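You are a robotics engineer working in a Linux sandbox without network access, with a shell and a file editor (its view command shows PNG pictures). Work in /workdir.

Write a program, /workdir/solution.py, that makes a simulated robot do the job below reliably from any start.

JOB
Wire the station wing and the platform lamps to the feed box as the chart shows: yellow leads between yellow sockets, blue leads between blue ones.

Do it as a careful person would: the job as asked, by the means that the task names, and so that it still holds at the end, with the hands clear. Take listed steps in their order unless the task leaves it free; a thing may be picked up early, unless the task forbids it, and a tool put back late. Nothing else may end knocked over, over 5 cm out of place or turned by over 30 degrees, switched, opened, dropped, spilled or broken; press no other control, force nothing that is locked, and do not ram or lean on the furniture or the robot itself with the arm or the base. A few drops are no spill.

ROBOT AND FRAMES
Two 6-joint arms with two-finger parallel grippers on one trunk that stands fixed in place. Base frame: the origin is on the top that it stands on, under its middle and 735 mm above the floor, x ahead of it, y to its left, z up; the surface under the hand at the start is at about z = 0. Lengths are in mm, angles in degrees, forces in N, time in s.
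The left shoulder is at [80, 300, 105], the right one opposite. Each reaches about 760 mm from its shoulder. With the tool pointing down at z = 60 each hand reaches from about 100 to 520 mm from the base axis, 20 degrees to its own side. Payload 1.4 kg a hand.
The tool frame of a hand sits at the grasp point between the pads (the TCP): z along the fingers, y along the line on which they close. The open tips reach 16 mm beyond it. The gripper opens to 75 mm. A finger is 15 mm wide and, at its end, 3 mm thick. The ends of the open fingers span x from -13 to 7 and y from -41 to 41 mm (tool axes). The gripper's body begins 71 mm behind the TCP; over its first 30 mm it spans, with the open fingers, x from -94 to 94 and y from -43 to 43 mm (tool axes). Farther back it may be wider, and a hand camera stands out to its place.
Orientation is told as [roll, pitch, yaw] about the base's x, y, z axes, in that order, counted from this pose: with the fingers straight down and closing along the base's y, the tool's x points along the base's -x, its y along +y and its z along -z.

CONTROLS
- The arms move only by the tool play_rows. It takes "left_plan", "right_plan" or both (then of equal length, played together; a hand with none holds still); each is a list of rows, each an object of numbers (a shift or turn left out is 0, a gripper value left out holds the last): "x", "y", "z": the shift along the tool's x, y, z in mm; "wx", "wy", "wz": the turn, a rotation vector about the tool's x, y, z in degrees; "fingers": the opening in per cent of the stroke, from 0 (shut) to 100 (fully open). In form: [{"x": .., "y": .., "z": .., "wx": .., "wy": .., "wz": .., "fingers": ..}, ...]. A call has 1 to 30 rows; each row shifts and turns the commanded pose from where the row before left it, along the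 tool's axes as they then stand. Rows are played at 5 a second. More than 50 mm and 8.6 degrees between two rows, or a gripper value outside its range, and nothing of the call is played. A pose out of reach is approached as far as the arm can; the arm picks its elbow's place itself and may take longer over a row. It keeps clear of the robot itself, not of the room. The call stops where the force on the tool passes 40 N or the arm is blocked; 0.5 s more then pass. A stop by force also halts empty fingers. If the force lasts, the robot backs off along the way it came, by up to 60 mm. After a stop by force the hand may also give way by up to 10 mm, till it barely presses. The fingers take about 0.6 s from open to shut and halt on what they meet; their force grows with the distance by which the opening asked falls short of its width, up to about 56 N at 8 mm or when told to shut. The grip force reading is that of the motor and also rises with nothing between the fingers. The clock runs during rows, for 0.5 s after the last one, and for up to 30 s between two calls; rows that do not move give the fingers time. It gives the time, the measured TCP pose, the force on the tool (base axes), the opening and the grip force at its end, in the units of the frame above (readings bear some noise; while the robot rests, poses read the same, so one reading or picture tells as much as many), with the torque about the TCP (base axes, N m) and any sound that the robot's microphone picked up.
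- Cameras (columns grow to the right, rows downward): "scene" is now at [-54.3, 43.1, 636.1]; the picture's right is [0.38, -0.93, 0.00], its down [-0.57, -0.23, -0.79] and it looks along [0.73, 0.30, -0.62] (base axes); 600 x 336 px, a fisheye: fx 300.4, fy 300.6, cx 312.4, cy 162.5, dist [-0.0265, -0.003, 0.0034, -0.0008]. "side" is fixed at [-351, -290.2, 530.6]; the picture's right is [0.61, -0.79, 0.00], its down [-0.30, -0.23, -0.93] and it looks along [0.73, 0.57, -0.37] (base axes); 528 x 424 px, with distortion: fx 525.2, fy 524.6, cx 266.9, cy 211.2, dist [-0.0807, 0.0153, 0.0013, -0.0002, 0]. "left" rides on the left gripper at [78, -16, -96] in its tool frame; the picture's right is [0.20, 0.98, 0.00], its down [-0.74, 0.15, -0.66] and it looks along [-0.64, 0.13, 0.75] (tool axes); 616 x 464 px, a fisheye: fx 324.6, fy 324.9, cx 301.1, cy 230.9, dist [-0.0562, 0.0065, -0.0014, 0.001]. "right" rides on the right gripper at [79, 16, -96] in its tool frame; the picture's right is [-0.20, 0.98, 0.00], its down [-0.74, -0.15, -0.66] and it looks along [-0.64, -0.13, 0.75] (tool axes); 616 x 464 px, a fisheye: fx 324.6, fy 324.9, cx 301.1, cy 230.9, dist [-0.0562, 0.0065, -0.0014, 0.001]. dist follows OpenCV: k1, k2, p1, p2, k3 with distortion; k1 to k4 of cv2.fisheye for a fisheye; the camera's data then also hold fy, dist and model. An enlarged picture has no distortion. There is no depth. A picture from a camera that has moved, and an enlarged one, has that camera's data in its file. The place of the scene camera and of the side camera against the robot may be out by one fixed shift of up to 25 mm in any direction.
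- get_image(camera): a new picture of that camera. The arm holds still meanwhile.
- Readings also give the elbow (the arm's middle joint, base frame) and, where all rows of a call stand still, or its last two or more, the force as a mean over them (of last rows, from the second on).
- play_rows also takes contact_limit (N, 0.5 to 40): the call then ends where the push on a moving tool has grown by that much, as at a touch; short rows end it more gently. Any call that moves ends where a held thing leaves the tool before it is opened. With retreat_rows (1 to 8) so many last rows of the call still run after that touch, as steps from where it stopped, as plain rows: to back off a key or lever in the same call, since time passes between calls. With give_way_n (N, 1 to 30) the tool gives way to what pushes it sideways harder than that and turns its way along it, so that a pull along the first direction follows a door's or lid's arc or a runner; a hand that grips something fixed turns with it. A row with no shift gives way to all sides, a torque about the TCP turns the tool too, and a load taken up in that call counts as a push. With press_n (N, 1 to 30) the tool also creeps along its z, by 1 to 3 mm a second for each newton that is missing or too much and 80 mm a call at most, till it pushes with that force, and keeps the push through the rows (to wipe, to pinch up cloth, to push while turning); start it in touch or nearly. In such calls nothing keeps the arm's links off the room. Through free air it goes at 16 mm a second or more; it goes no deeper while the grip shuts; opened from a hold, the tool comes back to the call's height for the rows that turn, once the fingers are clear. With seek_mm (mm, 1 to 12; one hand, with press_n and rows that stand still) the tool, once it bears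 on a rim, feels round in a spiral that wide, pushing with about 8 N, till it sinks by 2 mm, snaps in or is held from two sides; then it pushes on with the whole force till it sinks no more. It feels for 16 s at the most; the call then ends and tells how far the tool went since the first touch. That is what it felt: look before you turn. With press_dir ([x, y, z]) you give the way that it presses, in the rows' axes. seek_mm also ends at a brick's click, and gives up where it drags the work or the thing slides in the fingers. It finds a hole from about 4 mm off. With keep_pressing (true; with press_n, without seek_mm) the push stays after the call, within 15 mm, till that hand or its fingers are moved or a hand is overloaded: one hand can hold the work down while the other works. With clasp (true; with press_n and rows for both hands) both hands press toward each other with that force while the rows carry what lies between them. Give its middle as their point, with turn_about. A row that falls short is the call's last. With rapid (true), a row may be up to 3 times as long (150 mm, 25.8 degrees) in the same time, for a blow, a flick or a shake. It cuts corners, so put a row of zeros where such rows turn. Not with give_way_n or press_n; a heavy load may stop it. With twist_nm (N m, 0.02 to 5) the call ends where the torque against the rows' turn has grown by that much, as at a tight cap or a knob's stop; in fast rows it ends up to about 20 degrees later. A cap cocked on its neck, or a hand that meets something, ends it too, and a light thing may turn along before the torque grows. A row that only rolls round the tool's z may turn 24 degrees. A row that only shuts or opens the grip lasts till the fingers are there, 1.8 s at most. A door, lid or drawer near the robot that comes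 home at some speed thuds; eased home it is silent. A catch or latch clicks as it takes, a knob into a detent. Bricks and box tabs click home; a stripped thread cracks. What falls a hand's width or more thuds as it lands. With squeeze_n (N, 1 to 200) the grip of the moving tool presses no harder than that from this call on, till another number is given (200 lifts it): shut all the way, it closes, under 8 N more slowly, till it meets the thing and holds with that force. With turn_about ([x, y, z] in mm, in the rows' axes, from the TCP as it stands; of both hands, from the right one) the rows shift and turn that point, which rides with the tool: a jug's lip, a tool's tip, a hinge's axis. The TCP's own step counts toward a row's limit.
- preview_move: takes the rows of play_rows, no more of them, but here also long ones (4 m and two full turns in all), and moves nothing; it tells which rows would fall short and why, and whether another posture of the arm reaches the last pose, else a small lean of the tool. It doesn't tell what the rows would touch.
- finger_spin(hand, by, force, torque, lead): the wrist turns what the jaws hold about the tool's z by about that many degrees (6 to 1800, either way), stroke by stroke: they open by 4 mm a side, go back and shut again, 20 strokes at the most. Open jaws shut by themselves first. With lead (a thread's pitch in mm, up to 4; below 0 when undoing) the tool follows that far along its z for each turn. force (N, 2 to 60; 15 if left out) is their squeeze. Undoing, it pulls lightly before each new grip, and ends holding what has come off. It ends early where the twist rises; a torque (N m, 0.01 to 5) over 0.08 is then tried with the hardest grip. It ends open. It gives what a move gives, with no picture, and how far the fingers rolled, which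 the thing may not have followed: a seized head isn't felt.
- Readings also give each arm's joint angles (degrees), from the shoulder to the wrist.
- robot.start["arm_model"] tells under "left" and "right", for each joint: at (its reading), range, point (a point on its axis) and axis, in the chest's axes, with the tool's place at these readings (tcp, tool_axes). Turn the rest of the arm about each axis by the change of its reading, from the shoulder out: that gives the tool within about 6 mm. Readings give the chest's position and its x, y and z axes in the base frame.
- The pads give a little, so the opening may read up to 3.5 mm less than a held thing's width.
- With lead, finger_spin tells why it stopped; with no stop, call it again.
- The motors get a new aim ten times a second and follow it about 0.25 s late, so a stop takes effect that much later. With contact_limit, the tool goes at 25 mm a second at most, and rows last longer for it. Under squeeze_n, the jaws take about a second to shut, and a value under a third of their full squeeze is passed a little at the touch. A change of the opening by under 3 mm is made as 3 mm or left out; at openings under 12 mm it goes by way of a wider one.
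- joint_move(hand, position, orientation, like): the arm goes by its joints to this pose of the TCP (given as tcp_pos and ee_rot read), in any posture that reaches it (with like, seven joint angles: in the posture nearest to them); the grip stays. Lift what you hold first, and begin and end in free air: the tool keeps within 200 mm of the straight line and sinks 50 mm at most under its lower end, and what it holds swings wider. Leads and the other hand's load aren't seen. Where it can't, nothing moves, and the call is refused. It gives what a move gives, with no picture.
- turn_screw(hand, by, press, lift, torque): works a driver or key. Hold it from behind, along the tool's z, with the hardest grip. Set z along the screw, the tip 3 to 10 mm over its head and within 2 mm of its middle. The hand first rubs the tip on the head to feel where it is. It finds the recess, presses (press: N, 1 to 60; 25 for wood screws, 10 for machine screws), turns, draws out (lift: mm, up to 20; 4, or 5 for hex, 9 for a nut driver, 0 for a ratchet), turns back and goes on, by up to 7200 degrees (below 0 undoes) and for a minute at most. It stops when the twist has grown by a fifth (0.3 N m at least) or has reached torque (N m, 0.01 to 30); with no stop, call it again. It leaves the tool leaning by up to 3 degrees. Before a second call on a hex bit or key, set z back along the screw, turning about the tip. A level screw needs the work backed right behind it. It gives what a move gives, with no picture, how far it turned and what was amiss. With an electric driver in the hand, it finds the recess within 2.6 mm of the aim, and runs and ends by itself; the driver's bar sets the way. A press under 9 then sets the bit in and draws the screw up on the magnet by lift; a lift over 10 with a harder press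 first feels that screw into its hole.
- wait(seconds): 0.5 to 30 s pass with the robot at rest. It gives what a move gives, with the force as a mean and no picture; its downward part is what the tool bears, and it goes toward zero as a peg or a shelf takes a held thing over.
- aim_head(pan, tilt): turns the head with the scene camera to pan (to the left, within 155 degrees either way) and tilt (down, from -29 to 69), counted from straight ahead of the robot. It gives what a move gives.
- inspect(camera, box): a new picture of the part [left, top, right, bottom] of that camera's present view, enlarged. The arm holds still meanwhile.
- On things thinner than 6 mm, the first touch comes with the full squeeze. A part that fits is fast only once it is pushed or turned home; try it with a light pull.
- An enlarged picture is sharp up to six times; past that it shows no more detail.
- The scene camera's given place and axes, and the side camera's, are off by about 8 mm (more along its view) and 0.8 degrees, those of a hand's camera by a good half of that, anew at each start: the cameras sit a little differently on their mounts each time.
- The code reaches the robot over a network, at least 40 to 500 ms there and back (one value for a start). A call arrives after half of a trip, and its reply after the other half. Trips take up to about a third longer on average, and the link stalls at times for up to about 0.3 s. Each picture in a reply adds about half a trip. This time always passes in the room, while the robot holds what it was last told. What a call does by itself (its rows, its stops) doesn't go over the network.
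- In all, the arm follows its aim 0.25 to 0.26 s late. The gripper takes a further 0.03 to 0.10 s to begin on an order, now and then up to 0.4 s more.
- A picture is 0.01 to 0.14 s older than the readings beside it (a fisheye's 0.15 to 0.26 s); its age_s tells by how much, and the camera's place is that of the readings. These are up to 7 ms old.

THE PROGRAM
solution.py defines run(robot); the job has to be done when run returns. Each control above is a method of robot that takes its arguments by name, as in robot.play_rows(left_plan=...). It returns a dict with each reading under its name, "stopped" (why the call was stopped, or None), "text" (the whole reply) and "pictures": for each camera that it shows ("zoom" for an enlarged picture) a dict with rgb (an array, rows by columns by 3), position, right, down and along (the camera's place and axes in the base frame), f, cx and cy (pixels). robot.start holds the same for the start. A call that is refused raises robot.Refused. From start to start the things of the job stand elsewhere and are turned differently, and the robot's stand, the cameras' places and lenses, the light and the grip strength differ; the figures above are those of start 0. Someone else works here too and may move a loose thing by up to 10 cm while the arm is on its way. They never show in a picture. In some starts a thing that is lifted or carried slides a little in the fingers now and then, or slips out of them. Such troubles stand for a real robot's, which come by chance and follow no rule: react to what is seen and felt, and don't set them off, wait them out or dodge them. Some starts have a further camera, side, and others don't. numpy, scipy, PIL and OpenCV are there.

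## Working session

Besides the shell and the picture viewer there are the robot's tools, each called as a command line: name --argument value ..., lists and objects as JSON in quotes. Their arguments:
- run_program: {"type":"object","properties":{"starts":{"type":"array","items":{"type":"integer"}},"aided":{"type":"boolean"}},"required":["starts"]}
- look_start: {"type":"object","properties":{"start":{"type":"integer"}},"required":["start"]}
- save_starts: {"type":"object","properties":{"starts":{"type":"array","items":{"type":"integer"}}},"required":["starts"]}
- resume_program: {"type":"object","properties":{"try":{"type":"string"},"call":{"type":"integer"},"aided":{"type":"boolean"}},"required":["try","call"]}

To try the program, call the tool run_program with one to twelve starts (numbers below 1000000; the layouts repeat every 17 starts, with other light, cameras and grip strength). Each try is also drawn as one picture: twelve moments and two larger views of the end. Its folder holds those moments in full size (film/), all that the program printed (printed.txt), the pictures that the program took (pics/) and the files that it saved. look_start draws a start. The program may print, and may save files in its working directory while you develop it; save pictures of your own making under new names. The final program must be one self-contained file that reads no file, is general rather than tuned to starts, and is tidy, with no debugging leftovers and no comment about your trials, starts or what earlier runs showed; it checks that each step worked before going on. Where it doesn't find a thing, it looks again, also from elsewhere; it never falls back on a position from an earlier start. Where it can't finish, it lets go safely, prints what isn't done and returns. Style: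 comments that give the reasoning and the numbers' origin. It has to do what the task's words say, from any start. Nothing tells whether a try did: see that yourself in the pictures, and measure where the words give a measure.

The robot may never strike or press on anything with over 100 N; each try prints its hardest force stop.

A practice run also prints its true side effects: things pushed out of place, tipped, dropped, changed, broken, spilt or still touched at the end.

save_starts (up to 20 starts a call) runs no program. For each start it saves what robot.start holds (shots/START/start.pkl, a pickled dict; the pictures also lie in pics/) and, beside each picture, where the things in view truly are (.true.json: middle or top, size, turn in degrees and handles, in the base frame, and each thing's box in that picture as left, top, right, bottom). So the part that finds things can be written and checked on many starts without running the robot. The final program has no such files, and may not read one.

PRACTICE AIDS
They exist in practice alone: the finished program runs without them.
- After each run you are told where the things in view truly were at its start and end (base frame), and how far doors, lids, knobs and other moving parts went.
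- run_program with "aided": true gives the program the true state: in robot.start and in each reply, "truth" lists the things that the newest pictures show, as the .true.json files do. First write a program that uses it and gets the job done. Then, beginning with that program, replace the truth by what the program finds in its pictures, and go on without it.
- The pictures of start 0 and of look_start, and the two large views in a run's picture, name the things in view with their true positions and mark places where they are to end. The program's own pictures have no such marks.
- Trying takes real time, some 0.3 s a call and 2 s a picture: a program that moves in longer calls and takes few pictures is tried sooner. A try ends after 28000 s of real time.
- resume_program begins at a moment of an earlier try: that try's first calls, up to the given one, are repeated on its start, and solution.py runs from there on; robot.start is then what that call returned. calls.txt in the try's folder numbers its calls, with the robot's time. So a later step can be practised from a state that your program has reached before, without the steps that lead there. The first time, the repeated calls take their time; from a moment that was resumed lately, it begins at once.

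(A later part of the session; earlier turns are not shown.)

```bash
cd /workdir && cat src/p7_work.py
```

```text
# ---------------------------------------------------------------- picking up and putting down
# A plug lies flat but goes in upright, so the hand must turn by 90 degrees with it. It holds the
# plug leaning back as far as its body allows, and then stands 56 degrees from upright at the socket.

TILT = 34.0
TILTS = (TILT, 25, 15, 5, -5, -15, -25)
OPEN = 22.0   # 4.5 mm of play beside a plug, and clear of its neighbour 34 mm away
HOVER = 16.0  # the fingertips then pass 5 mm over a lying plug


def hold(tilt=TILT, reverse=False, shy=0.0):
    """A lying plug's pose in the tool's frame when the open fingertips touch the table on both sides of it.
    Its pin points to the camera's side unless `reverse`. At full tilt the fingers end 4 mm short of
    its shoulder: the pads then hold 17 mm of the body, which keeps it from pivoting under the push.
    To get past a neighbour, the hand can shy away from one side by some mm, and lean twice as many degrees."""
    axes = turn(-tilt * EY) @ turn((180 - 2 * shy) * EX)
    lowest = max(-axes[:, 2] @ corner for corner in product((7, -8), (-OPEN / 2, OPEN / 2), [16]))
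    middle = axes @ (5 * tilt / TILT, shy, AXIS_HEIGHT - lowest)
    axes = axes @ turn(180 * reverse * EZ)
    return pose(axes, middle - axes @ MIDDLE)


def lying(middle, heading):
    axes = turn(heading * EZ)
    return pose(axes, middle - axes @ MIDDLE)


def flat(plug):
    return lying(apply(plug, MIDDLE), heading_of(plug[:3, 0]))


def around(plug):
    return apply(plug, [(PIN + 3, 0, 0), (-40, 0, 0), (-13, 15, 0), (-13, -15, 0)])


class Picker:
    """Gets a lying plug into the fingers at full tilt."""

    def __init__(self, hand):
        self.hand, self.arm, self.calibration = hand, hand.arm, hand.calibration
        self.held = None  # the pose of the plug in the fingers, in the tool's frame

    def leeway(self, plug, grip, obstacles, room=3.0):
        """How far the hand keeps off the obstacles with this grip; below 0 also where it cannot reach."""
        tool = flat(plug) @ inverse(grip)
        if self.hand.room(tool) < room or self.hand.room(shifted(tool, HOVER * EZ)) < 0:
            return -99
        return clearance(tool, OPEN, obstacles)

    def best_grip(self, plug, colour, obstacles, top, failed=()):
        """The cost, the arguments for `hold` and the leeway of the easiest grip on this plug."""
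        options = []
        for tilt, reverse in product(TILTS, (False, True)):
            detour = 60 if reverse else 0 if tilt == TILT else 15
            detour += sum(30 for old in failed if abs(old[0] - tilt) < 15 and old[1] == reverse)
            for shy in (0, 2, -2):
                leeway = self.leeway(plug, hold(tilt, reverse, shy), obstacles)
                if leeway == -99 and not shy:
                    break
                clutter = top.clutter(flat(plug) @ inverse(hold(tilt, reverse, shy)), plug, colour)
                options.append((detour + abs(tilt - 15) / 5 + 4 * abs(shy) + 6 * max(4 - leeway, 0) ** 1.5 + clutter,
                                (tilt, reverse, shy), leeway))
        return min(options, default=(np.inf, None, -99))

    def free_place(self, plug, colour, grip, obstacles, top, anchor):
        """The nearest pose to which the plug can be carried with this grip, and where it can be held at
        full tilt. `anchor` is where its cord is fast, if anywhere."""
        tilt, reverse, _ = grip
        heading, options = heading_of(plug[:3, 0]), []
        for x, y, by in product(range(-290, -60, 20), range(-300, 301, 20), range(-180, 180, 10)):
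            place = np.array([x, y, AXIS_HEIGHT])
            if anchor is None or np.linalg.norm(place - anchor) < 370:
                # The cord bends least if the plug swings about a point a finger's length behind it.
                swing = apply(plug, MIDDLE - 60 * EX) + 60 * towards(heading + by)
                options.append((np.linalg.norm(place - swing) + abs(by), place, by))
        best = (np.inf, None)
        for cost, place, by in sorted(options, key=lambda option: option[0]):
            if cost > best[0]:
                break
            target = lying(place, heading + by)
            # After a reversed grip the hand has to let go, and the cord then turns the plug 30 degrees back.
            needs = [(0, hold(tilt, reverse)), (-35 * np.sign(by), hold(15)) if reverse else (0, hold())]
            if all(self.leeway(lying(place, heading + by + more), need, obstacles, 6) > 7 for more, need in needs):
                best = min(best, (cost + top.clutter(target @ inverse(hold()), plug, colour, 10), target), key=lambda b: b[0])
        if best[1] is None:
            raise Trouble("there is no free place to turn the plug at")
        return best[1]

    def go_over(self, tool, height, margin=40):
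        """Travels to that height over this pose of the tool."""
        q = self.calibration.joints(tool)
        if q is None or not self.hand.travel(self.hand.corrected(q, tool, shifted(tool, height * EZ)), margin):
            raise Trouble("the hand cannot get there")

    def see_lying(self, guesses, colour):
        """The pose of the plug that lies near one of these poses, as the hand's camera sees it."""
        camera = self.hand.camera()
        close = self.hand.enlarged(camera, np.concatenate([around(guess) for guess in guesses]))
        plug, merit = None, 0
        starts = [(0, 0, 0), *((*by, 0) for by in ((6, 0), (-6, 0), (0, 4), (0, -4))),
                  (0, 0, 14), (0, 0, -14), (12, 0, 0), (-12, 0, 0)]
        for roll, (along, aside, by), guess in product((0, 30), starts, guesses):
            start = lying(apply(guess, MIDDLE + (along, aside, 0)), heading_of(guess[:3, 0]) + by) @ pose(turn(roll * EX))
            fit, share = fit_plug(close, camera, start, colour, (8, 5, 10, 5, 5, 4), self.hand.past_fingers)
            # A fit that floats over the table or sinks into it has most likely caught the wrong edges.
            share -= 0.02 * max(abs(apply(fit, MIDDLE)[2] - AXIS_HEIGHT) - 3, 0)
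            if share > merit:
                plug, merit = fit, share
            if merit > 0.72:
                break
        say('  lying', merit and apply(plug, MIDDLE).round(1), merit and round(heading_of(plug[:3, 0])), merit and np.degrees(plug[2, :2]).round(0), round(merit, 2), (roll, along, aside, by))
        dump('lying', close, camera=camera, guesses=guesses, colour=colour, tool=self.hand.tool(), width=self.arm.width, fit=plug, share=merit)
        if merit < 0.3:
            raise Trouble("the plug is not clearly seen")
        return plug

    def find(self, plug, colour):
        """Looks for the plug from above; the head's camera may have had it some mm wrong, or it was moved."""
        wide, camera, _ = self.hand.look()
        middle, heading = apply(plug, MIDDLE), heading_of(plug[:3, 0])
        found = [apply(p, MIDDLE) for p, _ in TopView([(wide, self.hand.camera())], middle - 70, middle + 70).plugs(colour, 0.5)]
        found = [place for place in found if np.linalg.norm(place - middle) < 18]
        dump('find', wide, camera=camera, plug=plug, colour=colour)
        return self.see_lying([lying(place, heading) for place in [middle] + found[:1]], colour)

    def land(self, plug, colour, grip, width):
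        """Sets the fingertips down on the table so that the plug lies at `grip` in the tool's frame.
        They hover, looking and correcting, till the way down will pass the plug's widest line rightly."""
        arm, hand = self.arm, self.hand
        arm.grip(60)
        self.go_over(flat(plug) @ inverse(grip), 52)
        plug = self.find(plug, colour)
        arm.grip(width)
        goal = arm.q
        for attempt in range(6):
            up = AXIS_HEIGHT * EZ + (HOVER - AXIS_HEIGHT) * hand.rising(plug)
            goal = hand.corrected(goal, hand.tool(), shifted(flat(plug) @ inverse(grip), up), 1 if attempt < 2 else 0.7)
            if not hand.arrive(goal):
                raise Trouble("the hand met something over the plug")
            plug = self.see_lying([plug], colour)
            miss = apply(hand.tool() @ grip, MIDDLE) - apply(plug, MIDDLE) - up
            along, aside, _ = (miss - miss[2] * hand.rising(plug)) @ flat(plug)[:3, :3]
            say('  hover', round(along, 1), round(aside, 1), round(miss[2], 1))
            if max(abs(along) - 0.5, abs(aside), abs(miss[2]) - 3.5) < 1.3 + 0.3 * attempt:
                hand.sink(HOVER + miss[2] + 4)
                say('  landed', (apply(hand.tool() @ grip, MIDDLE) - apply(plug, MIDDLE)) @ flat(plug)[:3, :3], arm.reply['left_contact_force'])
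                return plug
        raise Trouble("the fingers do not come to rest beside the plug")

    def nudge(self, plug, colour, way, obstacles):
        """Draws a plug so far away from the board with the shut fingers."""
        arm, hand, middle, skin = self.arm, self.hand, apply(plug, MIDDLE), skin_of([plug])
        # The tips, 6 mm thick, go down just behind the plug, or midway between its flat top and the box's face.
        behind = skin[np.abs(skin[:, 1] - middle[1]) < 9, 0].max() + 5
        tip = np.array([min(behind, (middle[0] + FRONT) / 2 + 2), middle[1], 0])
        tall = obstacles[obstacles[:, 2] > DECK + 4]
        tools = [pose(turn(-15 * EY) @ turn(heading * EZ) @ turn(-tilt * EY) @ turn(180 * EX), tip) @ pose(place=-16 * EZ)
                 for heading in (90, -90) for tilt in (0, 10, -10, 20, -20)]
        tool = max(tools, key=lambda t: min(hand.room(t), 8) + min(clearance(t, 0, tall), 3))
        say('  NUDGE', way, tip, [round(hand.room(t)) for t in tools], round(hand.room(tool)), round(clearance(tool, 0, tall), 1))
        grip = inverse(tool) @ flat(plug)
        plug = self.land(plug, colour, grip, 0)
        # The soft wrist trails by some mm, so the readings have to tell when the stroke is done.
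        goal, end = raised(arm.q, -6), apply(plug, MIDDLE)[0] - way + 6.4 + 3
        for _ in range(15):
            left = apply(hand.tool(), 16 * EZ)[0] - end
            say('  stroke', round(left, 1), apply(hand.tool(), 16 * EZ), arm.reply['left_contact_force'])
            if left < 1.5:
                break
            goal = hand.corrected(goal, hand.tool(), shifted(hand.tool(), -max(0.6 * left, 3) * EX))
            arm.sweep([goal], 1, 5)
        dump('nudged', hand.picture())
        self.lift()

    def lift(self):
        """Lifts the hand off the table: first with the shoulder alone, then up and away from the board."""
        self.hand.sink(-12)
        self.hand.shift(35 * EZ - 8 * EX)

    def shut(self, grip, colour):
        self.arm.grip(0)
        self.held = grip
        say('  grip', self.arm.width, self.arm.reply['t'])
        self.lift()
        self.see_held(colour)

    def see_held(self, colour, close=None):
        """Measures how the plug sits in the fingers; it may have slid or turned since the last look."""
        # The pads give, so the body's 11 to 13 mm read as 9.5 to 12.
        if self.arm.width < 7.5:
            self.held = None
            raise Trouble("the plug is not in the fingers")
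        mount = self.calibration.mount()
        close = close or self.hand.enlarged(mount, around(self.held))

        def clear(points):
            return (np.abs(points[:, 1]) < 4) | (points @ (0.83, 0, 0.56) > 16)

        best = (None, 0)
        for shift, pivot, roll in product((0, -6, 6), (0, -15, 15), (0, 30)):
            start = self.held @ pose(turn(pivot * EY) @ turn(roll * EX), (shift, 0, 0))
            best = max(best, fit_plug(close, mount, start, colour, (10, 8, 2, 4, 2, 3), clear), key=lambda fit: fit[1])
            if best[1] > 0.62:
                break
        say('  held', best[1] and turn_of(inverse(hold()) @ best[0]).round(0), best[1] and (apply(inverse(hold()) @ best[0], MIDDLE) - MIDDLE).round(1), round(best[1], 2), self.arm.width)
        dump('held', close, camera=mount, guess=self.held, colour=colour, width=self.arm.width, fit=best[0], share=best[1])
        if best[1] < 0.3:
            raise Trouble("the plug in the fingers is not clearly seen")
        self.held = best[0]

    def sits_well(self):
        """Whether the held plug's shoulder stands clear of the fingertips, with enough of its body between them.
        With the hand over 62 degrees from upright at the socket, its camera would touch the table."""
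        along, _, up = apply(inverse(hold()) @ self.held, MIDDLE) - MIDDLE
        return -3.5 < along < 7 and -5 < up < 4 and 42 < np.degrees(np.arccos(self.held[2, 0])) < 62 and self.arm.width < 13.2

    def put_down(self, target, grip):
        """Brings the held plug down at this pose, till the fingertips bear on the table."""
        tool = target @ inverse(grip)
        self.go_over(tool, 30, 20)
        self.hand.arrive(self.calibration.joints(shifted(tool, 10 * self.hand.rising(tool))))
        self.hand.sink(20)

    def let_go(self):
        self.arm.grip(OPEN, squeeze_n=200)
        self.held = None
        self.lift()

    def pivot(self, target, colour, tilt):
        """Lays the plug down and leans the hand back to full tilt. The table keeps the plug level, so that
        it turns between the lightly shut pads and its cord cannot pull it away."""
        arm = self.arm
        self.put_down(target, hold(tilt))
        # Where the hand stopped is where the table is; it aims 5 mm under that to keep in touch.
        target = shifted(target, (apply(self.hand.tool() @ hold(tilt), MIDDLE)[2] - AXIS_HEIGHT - 5) * EZ)
        say('  down', target[2, 3] + 5 - AXIS_HEIGHT, arm.reply['left_contact_force'])
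        arm.grip(0, squeeze_n=5)
        arm.follow([self.calibration.joints(target @ inverse(hold(t)))
                    for t in np.linspace(tilt, TILT + 1, int((TILT - tilt) / 3) + 2)[1:]])
        say('  pivoted', difference(self.hand.tool(), target @ inverse(hold())), arm.width, arm.reply['left_contact_force'])
        # For a moment the fingers are just loose, so that the plug drops flat onto the table.
        arm.grip(15, squeeze_n=200)
        self.shut(hold(), colour)

    def take(self, plug, colour, grip, obstacles, top, anchor):
        """Tells whether the plug is now held as it must be; if not, it has been turned for the next try."""
        tilt, reverse, _ = grip
        self.land(plug, colour, hold(*grip), OPEN)
        self.shut(hold(tilt, reverse), colour)
        if tilt == TILT and not reverse and self.sits_well():
            return True
        target = self.free_place(plug, colour, grip, obstacles, top, anchor)
        say('  TURN to' if reverse else '  REGRIP at', apply(target, MIDDLE).round(0), round(heading_of(target[:3, 0])))
        if reverse:
            self.put_down(target, hold(tilt, True))
            self.let_go()
            return False
        self.pivot(target, colour, tilt)
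        if not self.sits_well():
            raise Trouble("the plug does not sit well in the fingers")
        return True


# ---------------------------------------------------------------- plugging in

class Plugger:
    """Puts the held plug into a socket."""

    def __init__(self, picker):
        self.picker, self.hand, self.arm, self.calibration = picker, picker.hand, picker.arm, picker.calibration

    def upright(self, socket, grip, wish=0):
        """The pose of a plug that is home in the socket, for a hand with this grip that heads as near
        to `wish` as its joints and the neighbouring plugs allow."""
        radial = heading_of(socket - self.hand.foot())
        neighbours = skin_of(standing(other) for other in self.hand.taken if (other != socket).any())

        def merit(heading):
            tool = standing(socket, heading) @ inverse(grip)
            return (min(self.hand.room(tool), 12) * 10 + min(clearance(tool, OPEN, neighbours), 8) * 10
                    - abs(heading - wish) * 0.6 - abs(heading - radial) * 0.5)

        return standing(socket, max(range(-45, 46, 5), key=merit))

    def see_at_socket(self, socket, colour, camera):
        """The poses of the camera, which is near `camera`, and of the held plug."""
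        mount = self.calibration.mount()
        points = np.r_[around(camera @ inverse(mount) @ self.picker.held), [socket + (0, 12, -4), socket - (0, 12, 4)]]
        close, wide = self.hand.enlarged(camera, points), self.hand.picture()
        self.picker.see_held(colour, close)
        best = (None, None, 0, 0)
        for drop in (0, 4, -4, 8):
            best = max(best, track_board([wide], shifted(camera, -drop * EZ)), key=lambda fit: fit[3])
            if best[2] > 0.7:
                break
        camera, _, share, count = track_board([close, wide], best[0], (5, 3, 3))
        plug = camera @ inverse(mount) @ self.picker.held
        say('  socket tip', (apply(plug, PIN * EX) - socket).round(1), 'lean', -np.degrees(plug[:2, 0]).round(1), round(share, 2), count, self.arm.reply['left_contact_force'])
        if share < 0.4:
            dump('nosocket', wide, camera=camera)
            raise Trouble("the socket is not clearly seen")
        return camera, plug

    def aim(self, socket, colour, home):
        """Brings the pin's tip to 3.5 mm over the hole, whose funnel takes it from 2 mm off.
        Gives the camera's pose and the tip's height."""
        hand, goal = self.hand, self.arm.q
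        # On the way down the shoulder will lean the plug 2 degrees forward, so it starts leaning back.
        home = home @ pose(place=PIN * EX) @ pose(turn(2 * EY)) @ pose(place=-PIN * EX)
        wide, camera, _ = hand.look()
        dump('aim', wide, camera=camera)
        self.picker.see_held(colour)
        for attempt in range(8):
            if not self.picker.sits_well():
                raise Trouble("the plug has slid in the fingers")
            # The plug's roll about its own axis is of no account.
            axis = self.picker.held[:3, 0]
            up = unit(np.cross(axis, -EY))
            held = pose(np.c_[axis, np.cross(up, axis), up], self.picker.held[:3, 3])
            wanted = shifted(home, PIN * EZ + (9 if attempt == 0 else 3.5) * hand.rising(home)) @ inverse(held)
            goal = hand.corrected(goal, camera @ inverse(self.calibration.mount()), wanted, 1 if attempt < 2 else 0.6)
            before = hand.camera()
            if not hand.arrive(goal, steeply=False):
                raise Trouble("the hand met something over the socket")
            camera, plug = self.see_at_socket(socket, colour, hand.camera() @ inverse(before) @ camera)
            miss = apply(plug, PIN * EX) - socket
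            if np.linalg.norm(miss - miss[2] * hand.rising(home)) < 0.7 + 0.2 * attempt and miss[2] < 11:
                return camera, miss[2]
        raise Trouble("the pin does not come to rest over the socket")

    def press(self, socket, forces):
        """Presses down on the plug with these forces in turn, till it is heard to snap home.
        25 N would bend the soft wrist by 25 degrees, so each joint is commanded ahead of where it is by just
        its share of a straight downward force, and by its friction. Pushing on after the snap would only
        turn the plug in the fingers."""
        arm, board = self.arm, self.calibration.board()
        first, friction = arm.q, np.array((0, LAG_UP[1], LAG_UP[2], -LAG_DOWN[3], 0, 0))
        for force in forces:
            commands = np.linspace(arm.command, arm.q + friction + lead_for(arm.q, apply(board, socket), -force * board[:3, 2]), 4)[1:]
            if arm.snapped or not (arm.reaches(commands) and arm.play(commands, 2)):
                break
            say('  press', force, (arm.command - arm.q).round(1), (np.array(arm.reply['left_contact_force']) @ board[:3, :3]).round(1), arm.reply['left_ft_torque'], difference(tool_at(arm.q), tool_at(first)).round(1))
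            if np.linalg.norm(turn_of(inverse(tool_at(first)) @ tool_at(arm.q))) > 7:
                break  # the plug is turning in the fingers

    def ease(self):
        """Under a push the joints are wound up like springs; they must be eased before the fingers open."""
        arm = self.arm
        arm.play(np.linspace(arm.command, arm.q, int(np.abs(arm.command - arm.q).max() / 3) + 2)[1:])

    def leave(self):
        """Lets go of the standing plug and draws the fingers straight back."""
        self.ease()
        self.arm.grip(OPEN)
        self.picker.held = None
        self.hand.shift(-45 * self.hand.tool()[:3, 2], 8)

    def enter(self, socket, colour, home):
        """Lets the pin down into the hole; tells whether it is in. If not, the hand is up again."""
        arm, depth = self.arm, 0
        camera, height = self.aim(socket, colour, home)
        arm.snapped = False
        try:
            # The pin slides in freely for 4 mm; if it has not under 8 N, it stands on the rim.
            self.hand.sink(height + 5)
            self.press(socket, [8])
            depth = TOP - apply(self.see_at_socket(socket, colour, shifted(camera, -(height + 4) * EZ))[1], PIN * EX)[2]
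        finally:
            inside = depth > 2 or arm.snapped
            if not inside:
                self.ease()
                self.hand.shift(20 * EZ, 5)
        return inside

    def insert(self, socket, colour, wish):
        """Puts the held plug into the socket and lets go of it. Tells whether it snapped home."""
        home = self.upright(socket, hold(), wish)
        say('  SOCKET', socket[1], round(heading_of(-home[:3, 2])))
        if not self.hand.travel(self.calibration.joints(shifted(home @ inverse(hold()), home[:3, 2] * 25 + 50 * EZ))):
            raise Trouble("the way to the socket is blocked")
        if not any(self.enter(socket, colour, home) for _ in range(3)):
            raise Trouble("the pin does not find the hole")
        # Beyond 22 N the wrist trails so far that the robot may take the arm to be blocked.
        self.press(socket, range(10, 23, 2))
        self.leave()
        say('  INSERTED', self.arm.snapped, self.arm.reply['t'])
        return self.arm.snapped

    def seat(self, socket, colour, depth):
        """Pushes home a plug that stands only so deep in its socket. A steeper grip halves the lever
        on the wrist, so that it can push harder. Tells whether the plug snapped home."""
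        arm, hand, mount = self.arm, self.hand, self.calibration.mount()
        for steeper in (26, 21, 16, 10, 0):
            grip = hold() @ pose(place=MIDDLE + 2 * EX) @ pose(turn(steeper * EY)) @ pose(place=-MIDDLE - 2 * EX)
            tool = shifted(self.upright(socket, grip), (PIN - depth) * EZ) @ inverse(grip)
            if hand.room(tool) > 6:
                break
        say('  SEAT', socket[1], round(depth, 1), steeper, round(heading_of(tool[:3, 2])))
        arm.grip(OPEN)
        if not hand.travel(self.calibration.joints(shifted(tool, -60 * tool[:3, 2]))):
            raise Trouble("the way to the socket is blocked")
        goal, camera = arm.q, hand.look()[1]
        try:
            for back in (25, 0, 0, 0, 0):
                goal = hand.corrected(goal, camera @ inverse(mount), shifted(tool, -back * tool[:3, 2]))
                if not hand.arrive(goal):
                    raise Trouble("the hand met something at the socket")
                wide, camera, _ = hand.look()
                dump('seat', wide, camera=camera)
                say('  seat', back, difference(camera @ inverse(mount), tool).round(1))
                if np.linalg.norm((camera @ inverse(mount) - tool)[:3, 3]) < 2:
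                    break
            if arm.grip(0) < 7.5:
                raise Trouble("the plug is not in the fingers")
            say('  grip', arm.width)
            arm.snapped = False
            self.press(socket, (6, 10, 14, 17, 20, 23, 26, 29, 32, 35))
        finally:
            self.leave()
        say('  SEATED', arm.snapped, arm.reply['t'])
        return arm.snapped
```

```bash
cd /workdir && cat src/p8_job.py; cat brief.py meta.py ds.py
```

```text
# ---------------------------------------------------------------- the job

CHART = (("STATION WING", "WING"), ("PLATFORM", "LAMPS"))


def gap(a, b):
    """How unlike two poses of a plug are, in mm; a degree counts as half of one."""
    return (np.linalg.norm(apply(a, MIDDLE) - apply(b, MIDDLE))
            + abs(wrapped(heading_of(a[:3, 0]) - heading_of(b[:3, 0]))) / 2)


class End:
    """One end of a lead, and the socket that it is meant for."""

    def __init__(self, plug, pair, colour):
        self.plug, self.seen = plug, True  # where its plug was last seen lying, and whether that was just now
        self.pair, self.socket = pair, socket_place(pair, colour)
        self.depth = None  # how deep the plug stands in the socket; None while it is loose
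        self.tries, self.failed = 0, []  # how often it was gone for, and the grips that came to nothing

    @property
    def at_feed_box(self):
        return abs(self.socket[1]) < STRIP


class Lead:
    def __init__(self, colour, plugs, pairs):
        """Seen along the plugs, the left one goes to the left socket; the other way round,
        the cord would twist into a loop over the sockets."""
        plugs = plugs if apply(inverse(plugs[0]), plugs[1][:3, 3])[1] < 0 else plugs[::-1]
        self.colour, self.handled = colour, False
        self.ends = [End(plug, pair, colour) for plug, pair in zip(plugs, sorted(pairs, key=PAIRS.get, reverse=True))]

    @property
    def loose(self):
        return [end for end in self.ends if end.depth is None]

    @property
    def anchor(self):
        """Where its cord is fast, if anywhere."""
        return next((end.socket for end in self.ends if end.depth is not None), None)

    def unlikeness(self, plugs):
        """How unlikely it is that its loose plugs now lie there (None: are not seen). A lead that the hand has
        left alone lies as before, or was shifted as a whole; the square root lets one plug go far."""
        before = [end.plug for end in self.loose]
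        cost = sum(15 if new is None else np.sqrt(gap(new, old)) * (0.5 if self.handled else 1)
                   for new, old in zip(plugs, before))
        if len(plugs) == 2 and plugs[0] is not None and plugs[1] is not None:
            cost = min(cost, 7 + 2 * np.sqrt(gap(plugs[0] @ inverse(before[0]) @ before[1], plugs[1])))
        return cost


def pair_up(colour, plugs):
    """The two leads of a colour. A lead is laid out doubled, with its plugs side by side.
    The one whose cord lies farther left goes to the station, which is on the left."""
    def apart(a, b):
        return min(gap(a @ pose(place=(0, side, 0)), b) for side in (-40, 40))

    order = min(permutations(plugs, 4), key=lambda p: apart(*p[:2]) + apart(*p[2:]))
    couples = sorted((order[:2], order[2:]), key=lambda couple: -apply(couple[0], (-150, 0, 0))[1])
    return [Lead(colour, couple, pairs) for couple, pairs in zip(couples, CHART)]


class Job:
    def __init__(self, robot):
        self.robot, self.arm, self.survey = robot, Arm(robot), Survey(robot)
        self.hand = self.picker = self.plugger = self.top = None
        self.leads = []

    def park_right_hand(self):
        """The right hand has no part in the job; it goes up and back, clear of the cords."""
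        start = self.robot.start
        roll, pitch, yaw = start["right_ee_rot"]
        tool = pose(turn(yaw * EZ) @ turn(pitch * EY) @ turn(roll * EX) @ DOWN, start["right_tcp_pos"])
        step = inverse(tool) @ pose(turn(-30 * EY) @ DOWN, (310, -300, 300))
        count = int(max(np.linalg.norm(step[:3, 3]) / 30, np.linalg.norm(turn_of(step)) / 6)) + 1
        self.robot.play_rows(right_plan=rows_for(step, count))

    def prepare(self):
        self.park_right_hand()
        q = self.arm.q
        self.arm.sweep([np.r_[q[0], PARKED[1:]], PARKED])
        if not self.survey.find_board():
            raise Trouble("the board was not found")
        say('board', self.survey.board[:3, 3], heading_of(self.survey.board[:3, 0]))
        self.hand = Hand(self.robot, self.arm, self.survey.board)
        self.picker = Picker(self.hand)
        self.plugger = Plugger(self.picker)
        if not self.hand.calibrate():
            raise Trouble("the hand's camera did not find the board")

    def look(self):
        """Finds the loose plugs anew and tells each to its lead."""
        self.hand.travel(PARKED)
        found, self.top = self.survey.plugs()
        for colour, plugs in found.items():
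            leads = [lead for lead in self.leads if lead.colour == colour]
            if not leads:
                self.leads += pair_up(colour, plugs) if len(plugs) >= 4 else []
                continue
            first, count = len(leads[0].loose), sum(len(lead.loose) for lead in leads)
            order = min(permutations(plugs[:6] + [None] * count, count),
                        key=lambda p: leads[0].unlikeness(p[:first]) + leads[1].unlikeness(p[first:]))
            for end, plug in zip(leads[0].loose + leads[1].loose, order):
                end.seen = plug is not None
                end.plug = plug if end.seen else end.plug
            for lead in leads:
                lead.handled &= not all(end.seen for end in lead.loose)

    def lying(self):
        return [(lead, end) for lead in self.leads for end in lead.loose if end.seen]

    def obstacles(self, end):
        return self.hand.obstacles(other.plug for _, other in self.lying() if other is not end)

    def turn_of_hand(self, end):
        """The heading that the hand should have at this end's socket. A plug's cord arches to the hand's side,
        along the feed box, and would come down on the other pair's sockets. So the pair that is filled first
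        gets a hand turned by 40 degrees, which lays its cords to the front: the one that the arm can reach so."""
        wish = 40 * np.sign(heading_of(-self.hand.foot()))
        return wish if end.at_feed_box and wish * end.socket[1] < 0 else 0

    def rank(self, lead, end):
        """The order of the ends. Those for the station and the platform come first, nearest the board first,
        while no cords hang there. At the feed box each pair is filled from the middle outwards."""
        if not end.at_feed_box:
            return -0.6 * max(other.plug[0, 3] for other in lead.loose)
        return 300 + 120 * (self.turn_of_hand(end) == 0) + 1.5 * abs(end.socket[1])

    def choose(self):
        """The next plug to take."""
        options = []
        for lead, end in sorted(self.lying(), key=lambda pair: self.rank(*pair)):
            cost = self.rank(lead, end) + 12 * end.tries ** 2
            if end.tries < 10 and all(cost < option[0] for option in options):
                obstacles = self.obstacles(end)
                effort, grip, leeway = self.picker.best_grip(end.plug, lead.colour, obstacles, self.top, end.failed)
                say('    option', lead.colour, end.pair, apply(end.plug, MIDDLE).round(0), round(heading_of(end.plug[:3, 0])), round(cost), round(effort), grip, round(leeway, 1))
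                if grip is not None:
                    options.append((cost + min(effort, 200) / 5, lead, end, grip, leeway, obstacles))
        return min(options, key=lambda option: option[0])[1:] if options else None

    def lay_down(self, lead, plug, obstacles):
        """Ends a step that went wrong: whatever is in the fingers goes back onto the table."""
        picker = self.picker
        try:
            if picker.held is not None:
                picker.put_down(picker.free_place(plug, lead.colour, (TILT, False, 0), obstacles, self.top, lead.anchor), hold())
        except Trouble:
            pass
        picker.let_go()

    def make_room(self, end, leeway):
        """Nudges this end's plug or a neighbour, if that gives the fingers more room; tells whether it did."""
        def leeway_after(moved, way):
            plugs = {other: shifted(other.plug, -way * (other is moved) * EX) for _, other in self.lying()}
            plug, obstacles = plugs.pop(end), self.hand.obstacles(plugs.values())
            return max(self.picker.leeway(plug, hold(tilt), obstacles) for tilt in TILTS)

        options = [(min(leeway_after(other, way), 9) - way / 20, lead, other, way)
                   for lead, other in self.lying() if np.linalg.norm((other.plug - end.plug)[:3, 3]) < 50
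                   for way in (6, 9, 12, 15, 20)]
        after, lead, other, way = max(options, key=lambda option: option[0])
        if after > leeway + 1:
            lead.handled = True
            self.picker.nudge(other.plug, lead.colour, way, self.obstacles(other))
        return after > leeway + 1

    def plug_in(self, lead, end, grip, leeway, obstacles):
        say('PLUG', lead.colour, end.pair, apply(end.plug, MIDDLE).round(0), round(heading_of(end.plug[:3, 0])), grip, round(leeway, 1), self.arm.reply['t'])
        say_if(False, self.survey.depth(end.socket, lead.colour, 'empty'))
        end.tries += 1
        lead.handled = True
        try:
            if leeway < 2.5 and self.make_room(end, leeway):
                return
            if not self.picker.take(end.plug, lead.colour, grip, obstacles, self.top, lead.anchor):
                return
            snapped = self.plugger.insert(end.socket, lead.colour, self.turn_of_hand(end))
        except Trouble as trouble:
            say('TROUBLE', trouble)
            if self.picker.held is None:
                end.failed.append(grip)
            return self.lay_down(lead, end.plug, obstacles)
        self.hand.taken.append(end.socket)
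        self.hand.travel(PARKED)
        end.depth = self.survey.depth(end.socket, lead.colour)[0]
        if not snapped:
            try:
                self.plugger.seat(end.socket, lead.colour, end.depth)
            except Trouble as trouble:
                say('TROUBLE', trouble)
            self.hand.travel(PARKED)
            end.depth = self.survey.depth(end.socket, lead.colour)[0]

    def work(self):
        self.look()
        while (choice := self.choose()) and self.arm.reply['t'] < LIMIT:
            self.plug_in(*choice)
            self.look()
        say('FINAL')
        print([(end.pair[:1] + lead.colour[0], end.depth and round(float(self.survey.depth(end.socket, lead.colour)[0]), 1)) for lead in self.leads for end in lead.ends])


def run(robot):
    job = Job(robot)
    try:
        job.prepare()
        job.work()
    except Trouble as trouble:
        print("Not done:", trouble)
import sys,re
for d in sys.argv[1:]:
    print('==',d); out=[]
    for l in open(d+'/log.txt'):
        s=re.sub(r'\s+',' ',l.strip()).replace('. ',' ').replace('.]',']').replace('[ ','[')
        if s.startswith('PLUG'):
            w=s.split(' ',2); out.append(w[1][0]+' '+re.sub(r'STATION WING','STAT',w[2]).replace('PLATFORM','PLAT').replace('False','F').replace('True','REV').replace('34.0','34'))
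        elif not out: continue
        elif s.startswith('DEPTH'): out[-1]+=' |D '+' '.join(s.split(' ')[2:4])
        elif s.startswith('FINAL'): out.append('final')
        elif s.startswith('HEARD') and 'snap' not in s: out[-1]+=' |'+s[:50]
        elif s.startswith(('TURN','REGRIP','TROUBLE','STOPPED','SOCKET','INSERTED','SEAT','NOTE')):
            out[-1]+=' |'+s.replace('TROUBLE the','!').replace('SOCKET','S').replace('INSERTED','IN').replace('REGRIP at','RG')[:62]
    print('\n'.join(out))
import pickle,cv2,numpy as np,core
def records(run):
    out=[]
    with open(run+'/meta.pkl','rb') as f:
        while True:
            try: d=pickle.load(f); d['run']=run; out.append(d)
            except EOFError: return out
def picture(d):
    p=core.Picture.__new__(core.Picture); p.rgb=cv2.imread(d['run']+'/'+d['name'])[...,::-1].astype(np.float32)
    p.size=np.array(p.rgb.shape[1::-1]); p.read,p.focal,p.centre,p.fisheye=d['read'],d['focal'],d['centre'],d['fisheye']; return p
import sys,glob,cv2
from sheet import sheet
# ds.py RUNNO W N start:id ...
run,w,n=sys.argv[1],int(sys.argv[2]),int(sys.argv[3]); ims=[]
for a in sys.argv[4:]:
    s,ids=a.split(':')
    for i in ids.split(','):
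        for f in sorted(glob.glob(f'runs/{run}_start{s}/d{int(i):03d}_*.jpg')): ims.append((s+' '+f.split('/')[-1][1:-4],cv2.imread(f)[...,::-1]))
sheet(ims,'v/a.png',w,n)
```

```bash
cd /workdir && ls runs | tail -8; cp -r src src_ctx5; cat runs/018_start47/log.txt | cut -c1-200 | head -120
```

```text
017_start28
017_start30
017_start32
017_start38
017_start41
018_start43
018_start47
019_start47
board [467.8 190.1   0. ] -44.86191537591801
  look 0 [-0.1 -0.4 -0.4 -1.2  4.1  2.7] 0.14 61
  look 5 [-2.9  4.7 -0.2 -8.9 23.3  3.9] 0.59 292
  look 14 [ -2.9   4.7  -0.2  -8.8 -10.4   4. ] 0.96 501
  look 0 [ 0.6 -0.7 -0.1  5.4  3.2  0. ] 0.94 290
  look 0 [ 0.2  0.   0.2  0.9  1.  -1.2] 0.93 460
  look 0 [ 0.1 -0.1 -0.4 -0.1 -1.  -0.3] 0.91 505
cal [-0.11 -0.12  0.1   5.82 -0.03 -0.61  0.    0.03  0.02  0.22  0.38 -0.    0.24  0.03  0.04  0.03  0.13  0.06 -0.2   0.31  0.1  -1.4  -0.71  3.01 -0.07  0.81 -0.28 -5.42  2.97  1.31]
  survey blue 0.99 0.71 [-76. 145.   6.] -53
  survey blue 0.99 0.78 [-58.  46.   5.] 116
  survey blue 0.98 0.62 [-107.  120.    5.] -53
  survey blue 0.98 0.91 [-93.  28.   5.] 116
  survey yellow 1.0 0.85 [ -75. -122.    5.] 121
  survey yellow 0.99 0.84 [ -40. -102.    6.] 120
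  survey yellow 0.98 0.93 [-217.   92.    6.] -67
  survey yellow 0.98 0.9 [-180.  108.    6.] -67
  survey yellow 0.72 0.22 [ -29. -121.    6.] -49
  survey yellow 0.63 0.31 [-185.  125.    6.] 96
  survey yellow 0.61 0.25 [-223.  112.    6.] 97
   # 1 survey
    option yellow PLATFORM [ -40. -102.    6.] 120 28 99 (-25, False, 0) -1.4
    option blue PLATFORM [-58.  46.   5.] 116 38 21 (-15, False, 0) 5.9
    option blue STATION WING [-76. 145.   6.] -53 41 15 (15, False, 0) 18.1
PLUG blue PLATFORM [-58.  46.   5.] 116 (-15, False, 0) 5.9 31.6
  EMPTY -231.8 14.0 0.12 [(14, np.float64(0.09)), (15, np.float64(0.1)), (14, np.float64(0.12)), (9, np.float64(0.1)), (8, np.float64(0.08)), (9, np.float64(0.1)), (4, np.float64(0.07)), (4, np.float6
   # 2 empty
  look 0 [ 0.1 -0.4  0.  -3.2 -0.3 -1.2] 0.74 337
   # 3 find
  lying [-56.6  46.6   5.2] 117 [-0.  0.] 0.91 (0, 0, 0, 0)
   # 4 lying
  lying [-55.4  48.3   4.7] 117 [-0.  0.] 0.86 (0, 0, 0, 0)
   # 5 lying
  hover -0.1 -0.2 3.6
  landed [-0.35  0.82  0.46] [-3.0, 0.2, 4.1]
  grip 11.6 55.3
  held [ -2. -49.  -1.] [ 2.6 -0.8  2.5] 0.75 11.2
   # 6 held
  REGRIP at [-150.   40.    6.] 126
  down -1.0949712893004762 [-1.5, -0.1, 6.4]
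  pivoted [ 1.1   1.13 -0.86  1.61 -0.18  6.54] 12.2 [-2.3, 1.4, 1.7]
  grip 11.6 75.3
  held [-0.  1. -1.] [ 4.  -0.9  0.6] 0.87 11.6
   # 7 held
  SOCKET -231.8 0
  look 0 [-0.4  0.2 -0.2 -1.7 -1.7 -0.3] 0.96 313
   # 8 aim
  held [-0.  1. -1.] [ 3.5 -0.8  0.8] 0.81 11.4
   # 9 held
  held [-0.  1. -0.] [ 3.5 -0.8  0.9] 0.82 11.4
   # 10 held
  socket tip [0.  1.5 9.7] lean [-1.8 -0.5] 0.92 318 [1.5, 0.7, 2.2]
  held [-0.  1. -0.] [ 3.5 -0.8  0.9] 0.82 11.4
   # 11 held
  socket tip [1.8 0.3 3.9] lean [-2.   0.3] 0.9 310 [0.2, 1.1, 1.6]
  held [-0.  1. -0.] [ 3.5 -0.8  0.9] 0.8 11.4
   # 12 held
  socket tip [0.3 0.2 3.3] lean [-2.2  0.2] 0.9 309 [1.1, 1.2, 0.3]
  press 8 [-0.1  2.3  2.9  7.3  0.  -0.3] [1.2 0.2 7.2] [0.0, 0.02, 0.02] [ 0.3  0.9 -0.2 -2.  -0.5 -6.1]
  held [-0.  1. -0.] [ 3.5 -0.8  0.9] 0.81 11.4
   # 13 held
  socket tip [-0.1 -0.  -7.6] lean [-0.5  0.1] 0.82 291 [1.1, -0.7, 7.2]
  press 10 [ 0.   3.3  3.4  9.5 -0.1  0. ] [-3.   0.2 12.8] [0.07, 0.04, 0.0] [-0.1  0.3 -0.2 -1.1 -0.4 -2.3]
  press 12 [-0.   4.   4.1 11.2 -0.4  0. ] [-1.2 -0.1 14. ] [0.01, -0.01, 0.03] [ 0.   0.8 -0.3 -2.6 -0.1 -4.6]
  press 14 [-0.   4.2  4.7 13.7 -0.4  0.1] [-0.9 -0.  16. ] [-0.01, -0.02, -0.02] [ 0.1  1.2 -0.4 -3.8 -0.5 -7.9]
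  press 16 [-0.   4.9  5.  15.5 -0.4  0.3] [-0.2  0.3 16.7] [-0.06, -0.08, -0.01] [  0.3   1.8  -0.6  -6.3   0.2 -11.7]
  press 18 [-0.1  5.5  5.9 17.7 -0.6  0.3] [-0.7  0.  18.7] [-0.02, -0.07, 0.01] [  0.2   2.2  -0.9  -8.   -0.7 -12.8]
  HEARD ['heard: snap'] 116.5
  press 20 [-0.1  5.3  6.3 20.4 -0.8  0.6] [ 2.2 -1.2 19.4] [-0.01, -0.23, 0.01] [  0.2   2.7  -1.1  -9.3  -2.  -17. ]
  INSERTED True 123.3
  DEPTH -231.8 13.9 0.7 [(14, np.float64(0.7)), (14, np.float64(0.48)), (14, np.float64(0.49)), (13, np.float64(0.69)), (13, np.float64(0.49)), (13, np.float64(0.48)), (7, np.float64(0.52)), (7, np.fl
   # 14 depth
  survey blue 0.99 0.73 [-76. 144.   6.] -53
  survey blue 0.99 0.62 [-107.  120.    6.] -53
  survey blue 0.98 0.91 [-94.  28.   5.] 116
  survey yellow 1.0 0.84 [ -75. -123.    5.] 120
  survey yellow 0.99 0.85 [ -40. -102.    6.] 120
  survey yellow 0.98 0.93 [-217.   92.    6.] -67
  survey yellow 0.97 0.89 [-180.  108.    6.] -67
  survey yellow 0.71 0.2 [ -29. -120.    6.] -47
  survey yellow 0.63 0.29 [-185.  126.    6.] 96
  survey yellow 0.61 0.3 [-223.  112.    6.] 97
   # 15 survey
    option yellow PLATFORM [ -40. -102.    6.] 120 28 100 (34.0, True, 2) 1.2
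    option blue STATION WING [-76. 144.   6.] -53 41 15 (15, False, 0) 18.1
PLUG blue STATION WING [-76. 144.   6.] -53 (15, False, 0) 18.1 130.1
  EMPTY 197.8 16.4 0.34 [(17, np.float64(0.31)), (16, np.float64(0.31)), (16, np.float64(0.34)), (8, np.float64(0.2)), (8, np.float64(0.22)), (9, np.float64(0.3)), (7, np.float64(0.23)), (7, np.float6
   # 16 empty
  look 0 [ 1.1 -0.1 -0.2 -9.8 -7.2  4.1] 0.28 46
  look 4 [ -0.3  -0.    0.6 -11.3  -4.2  -4. ] 0.91 144
   # 17 find
  lying [-64.3 150.8   9.2] -53 [-0. -0.] 0.78 (0, 0, 0, 0)
   # 18 lying
  lying [-59.8 153.9  11.2] -52 [-0.  1.] 0.88 (0, 0, 4, 0)
   # 19 lying
  hover -11.4 14.8 -3.1
TROUBLE the place is out of reach
```

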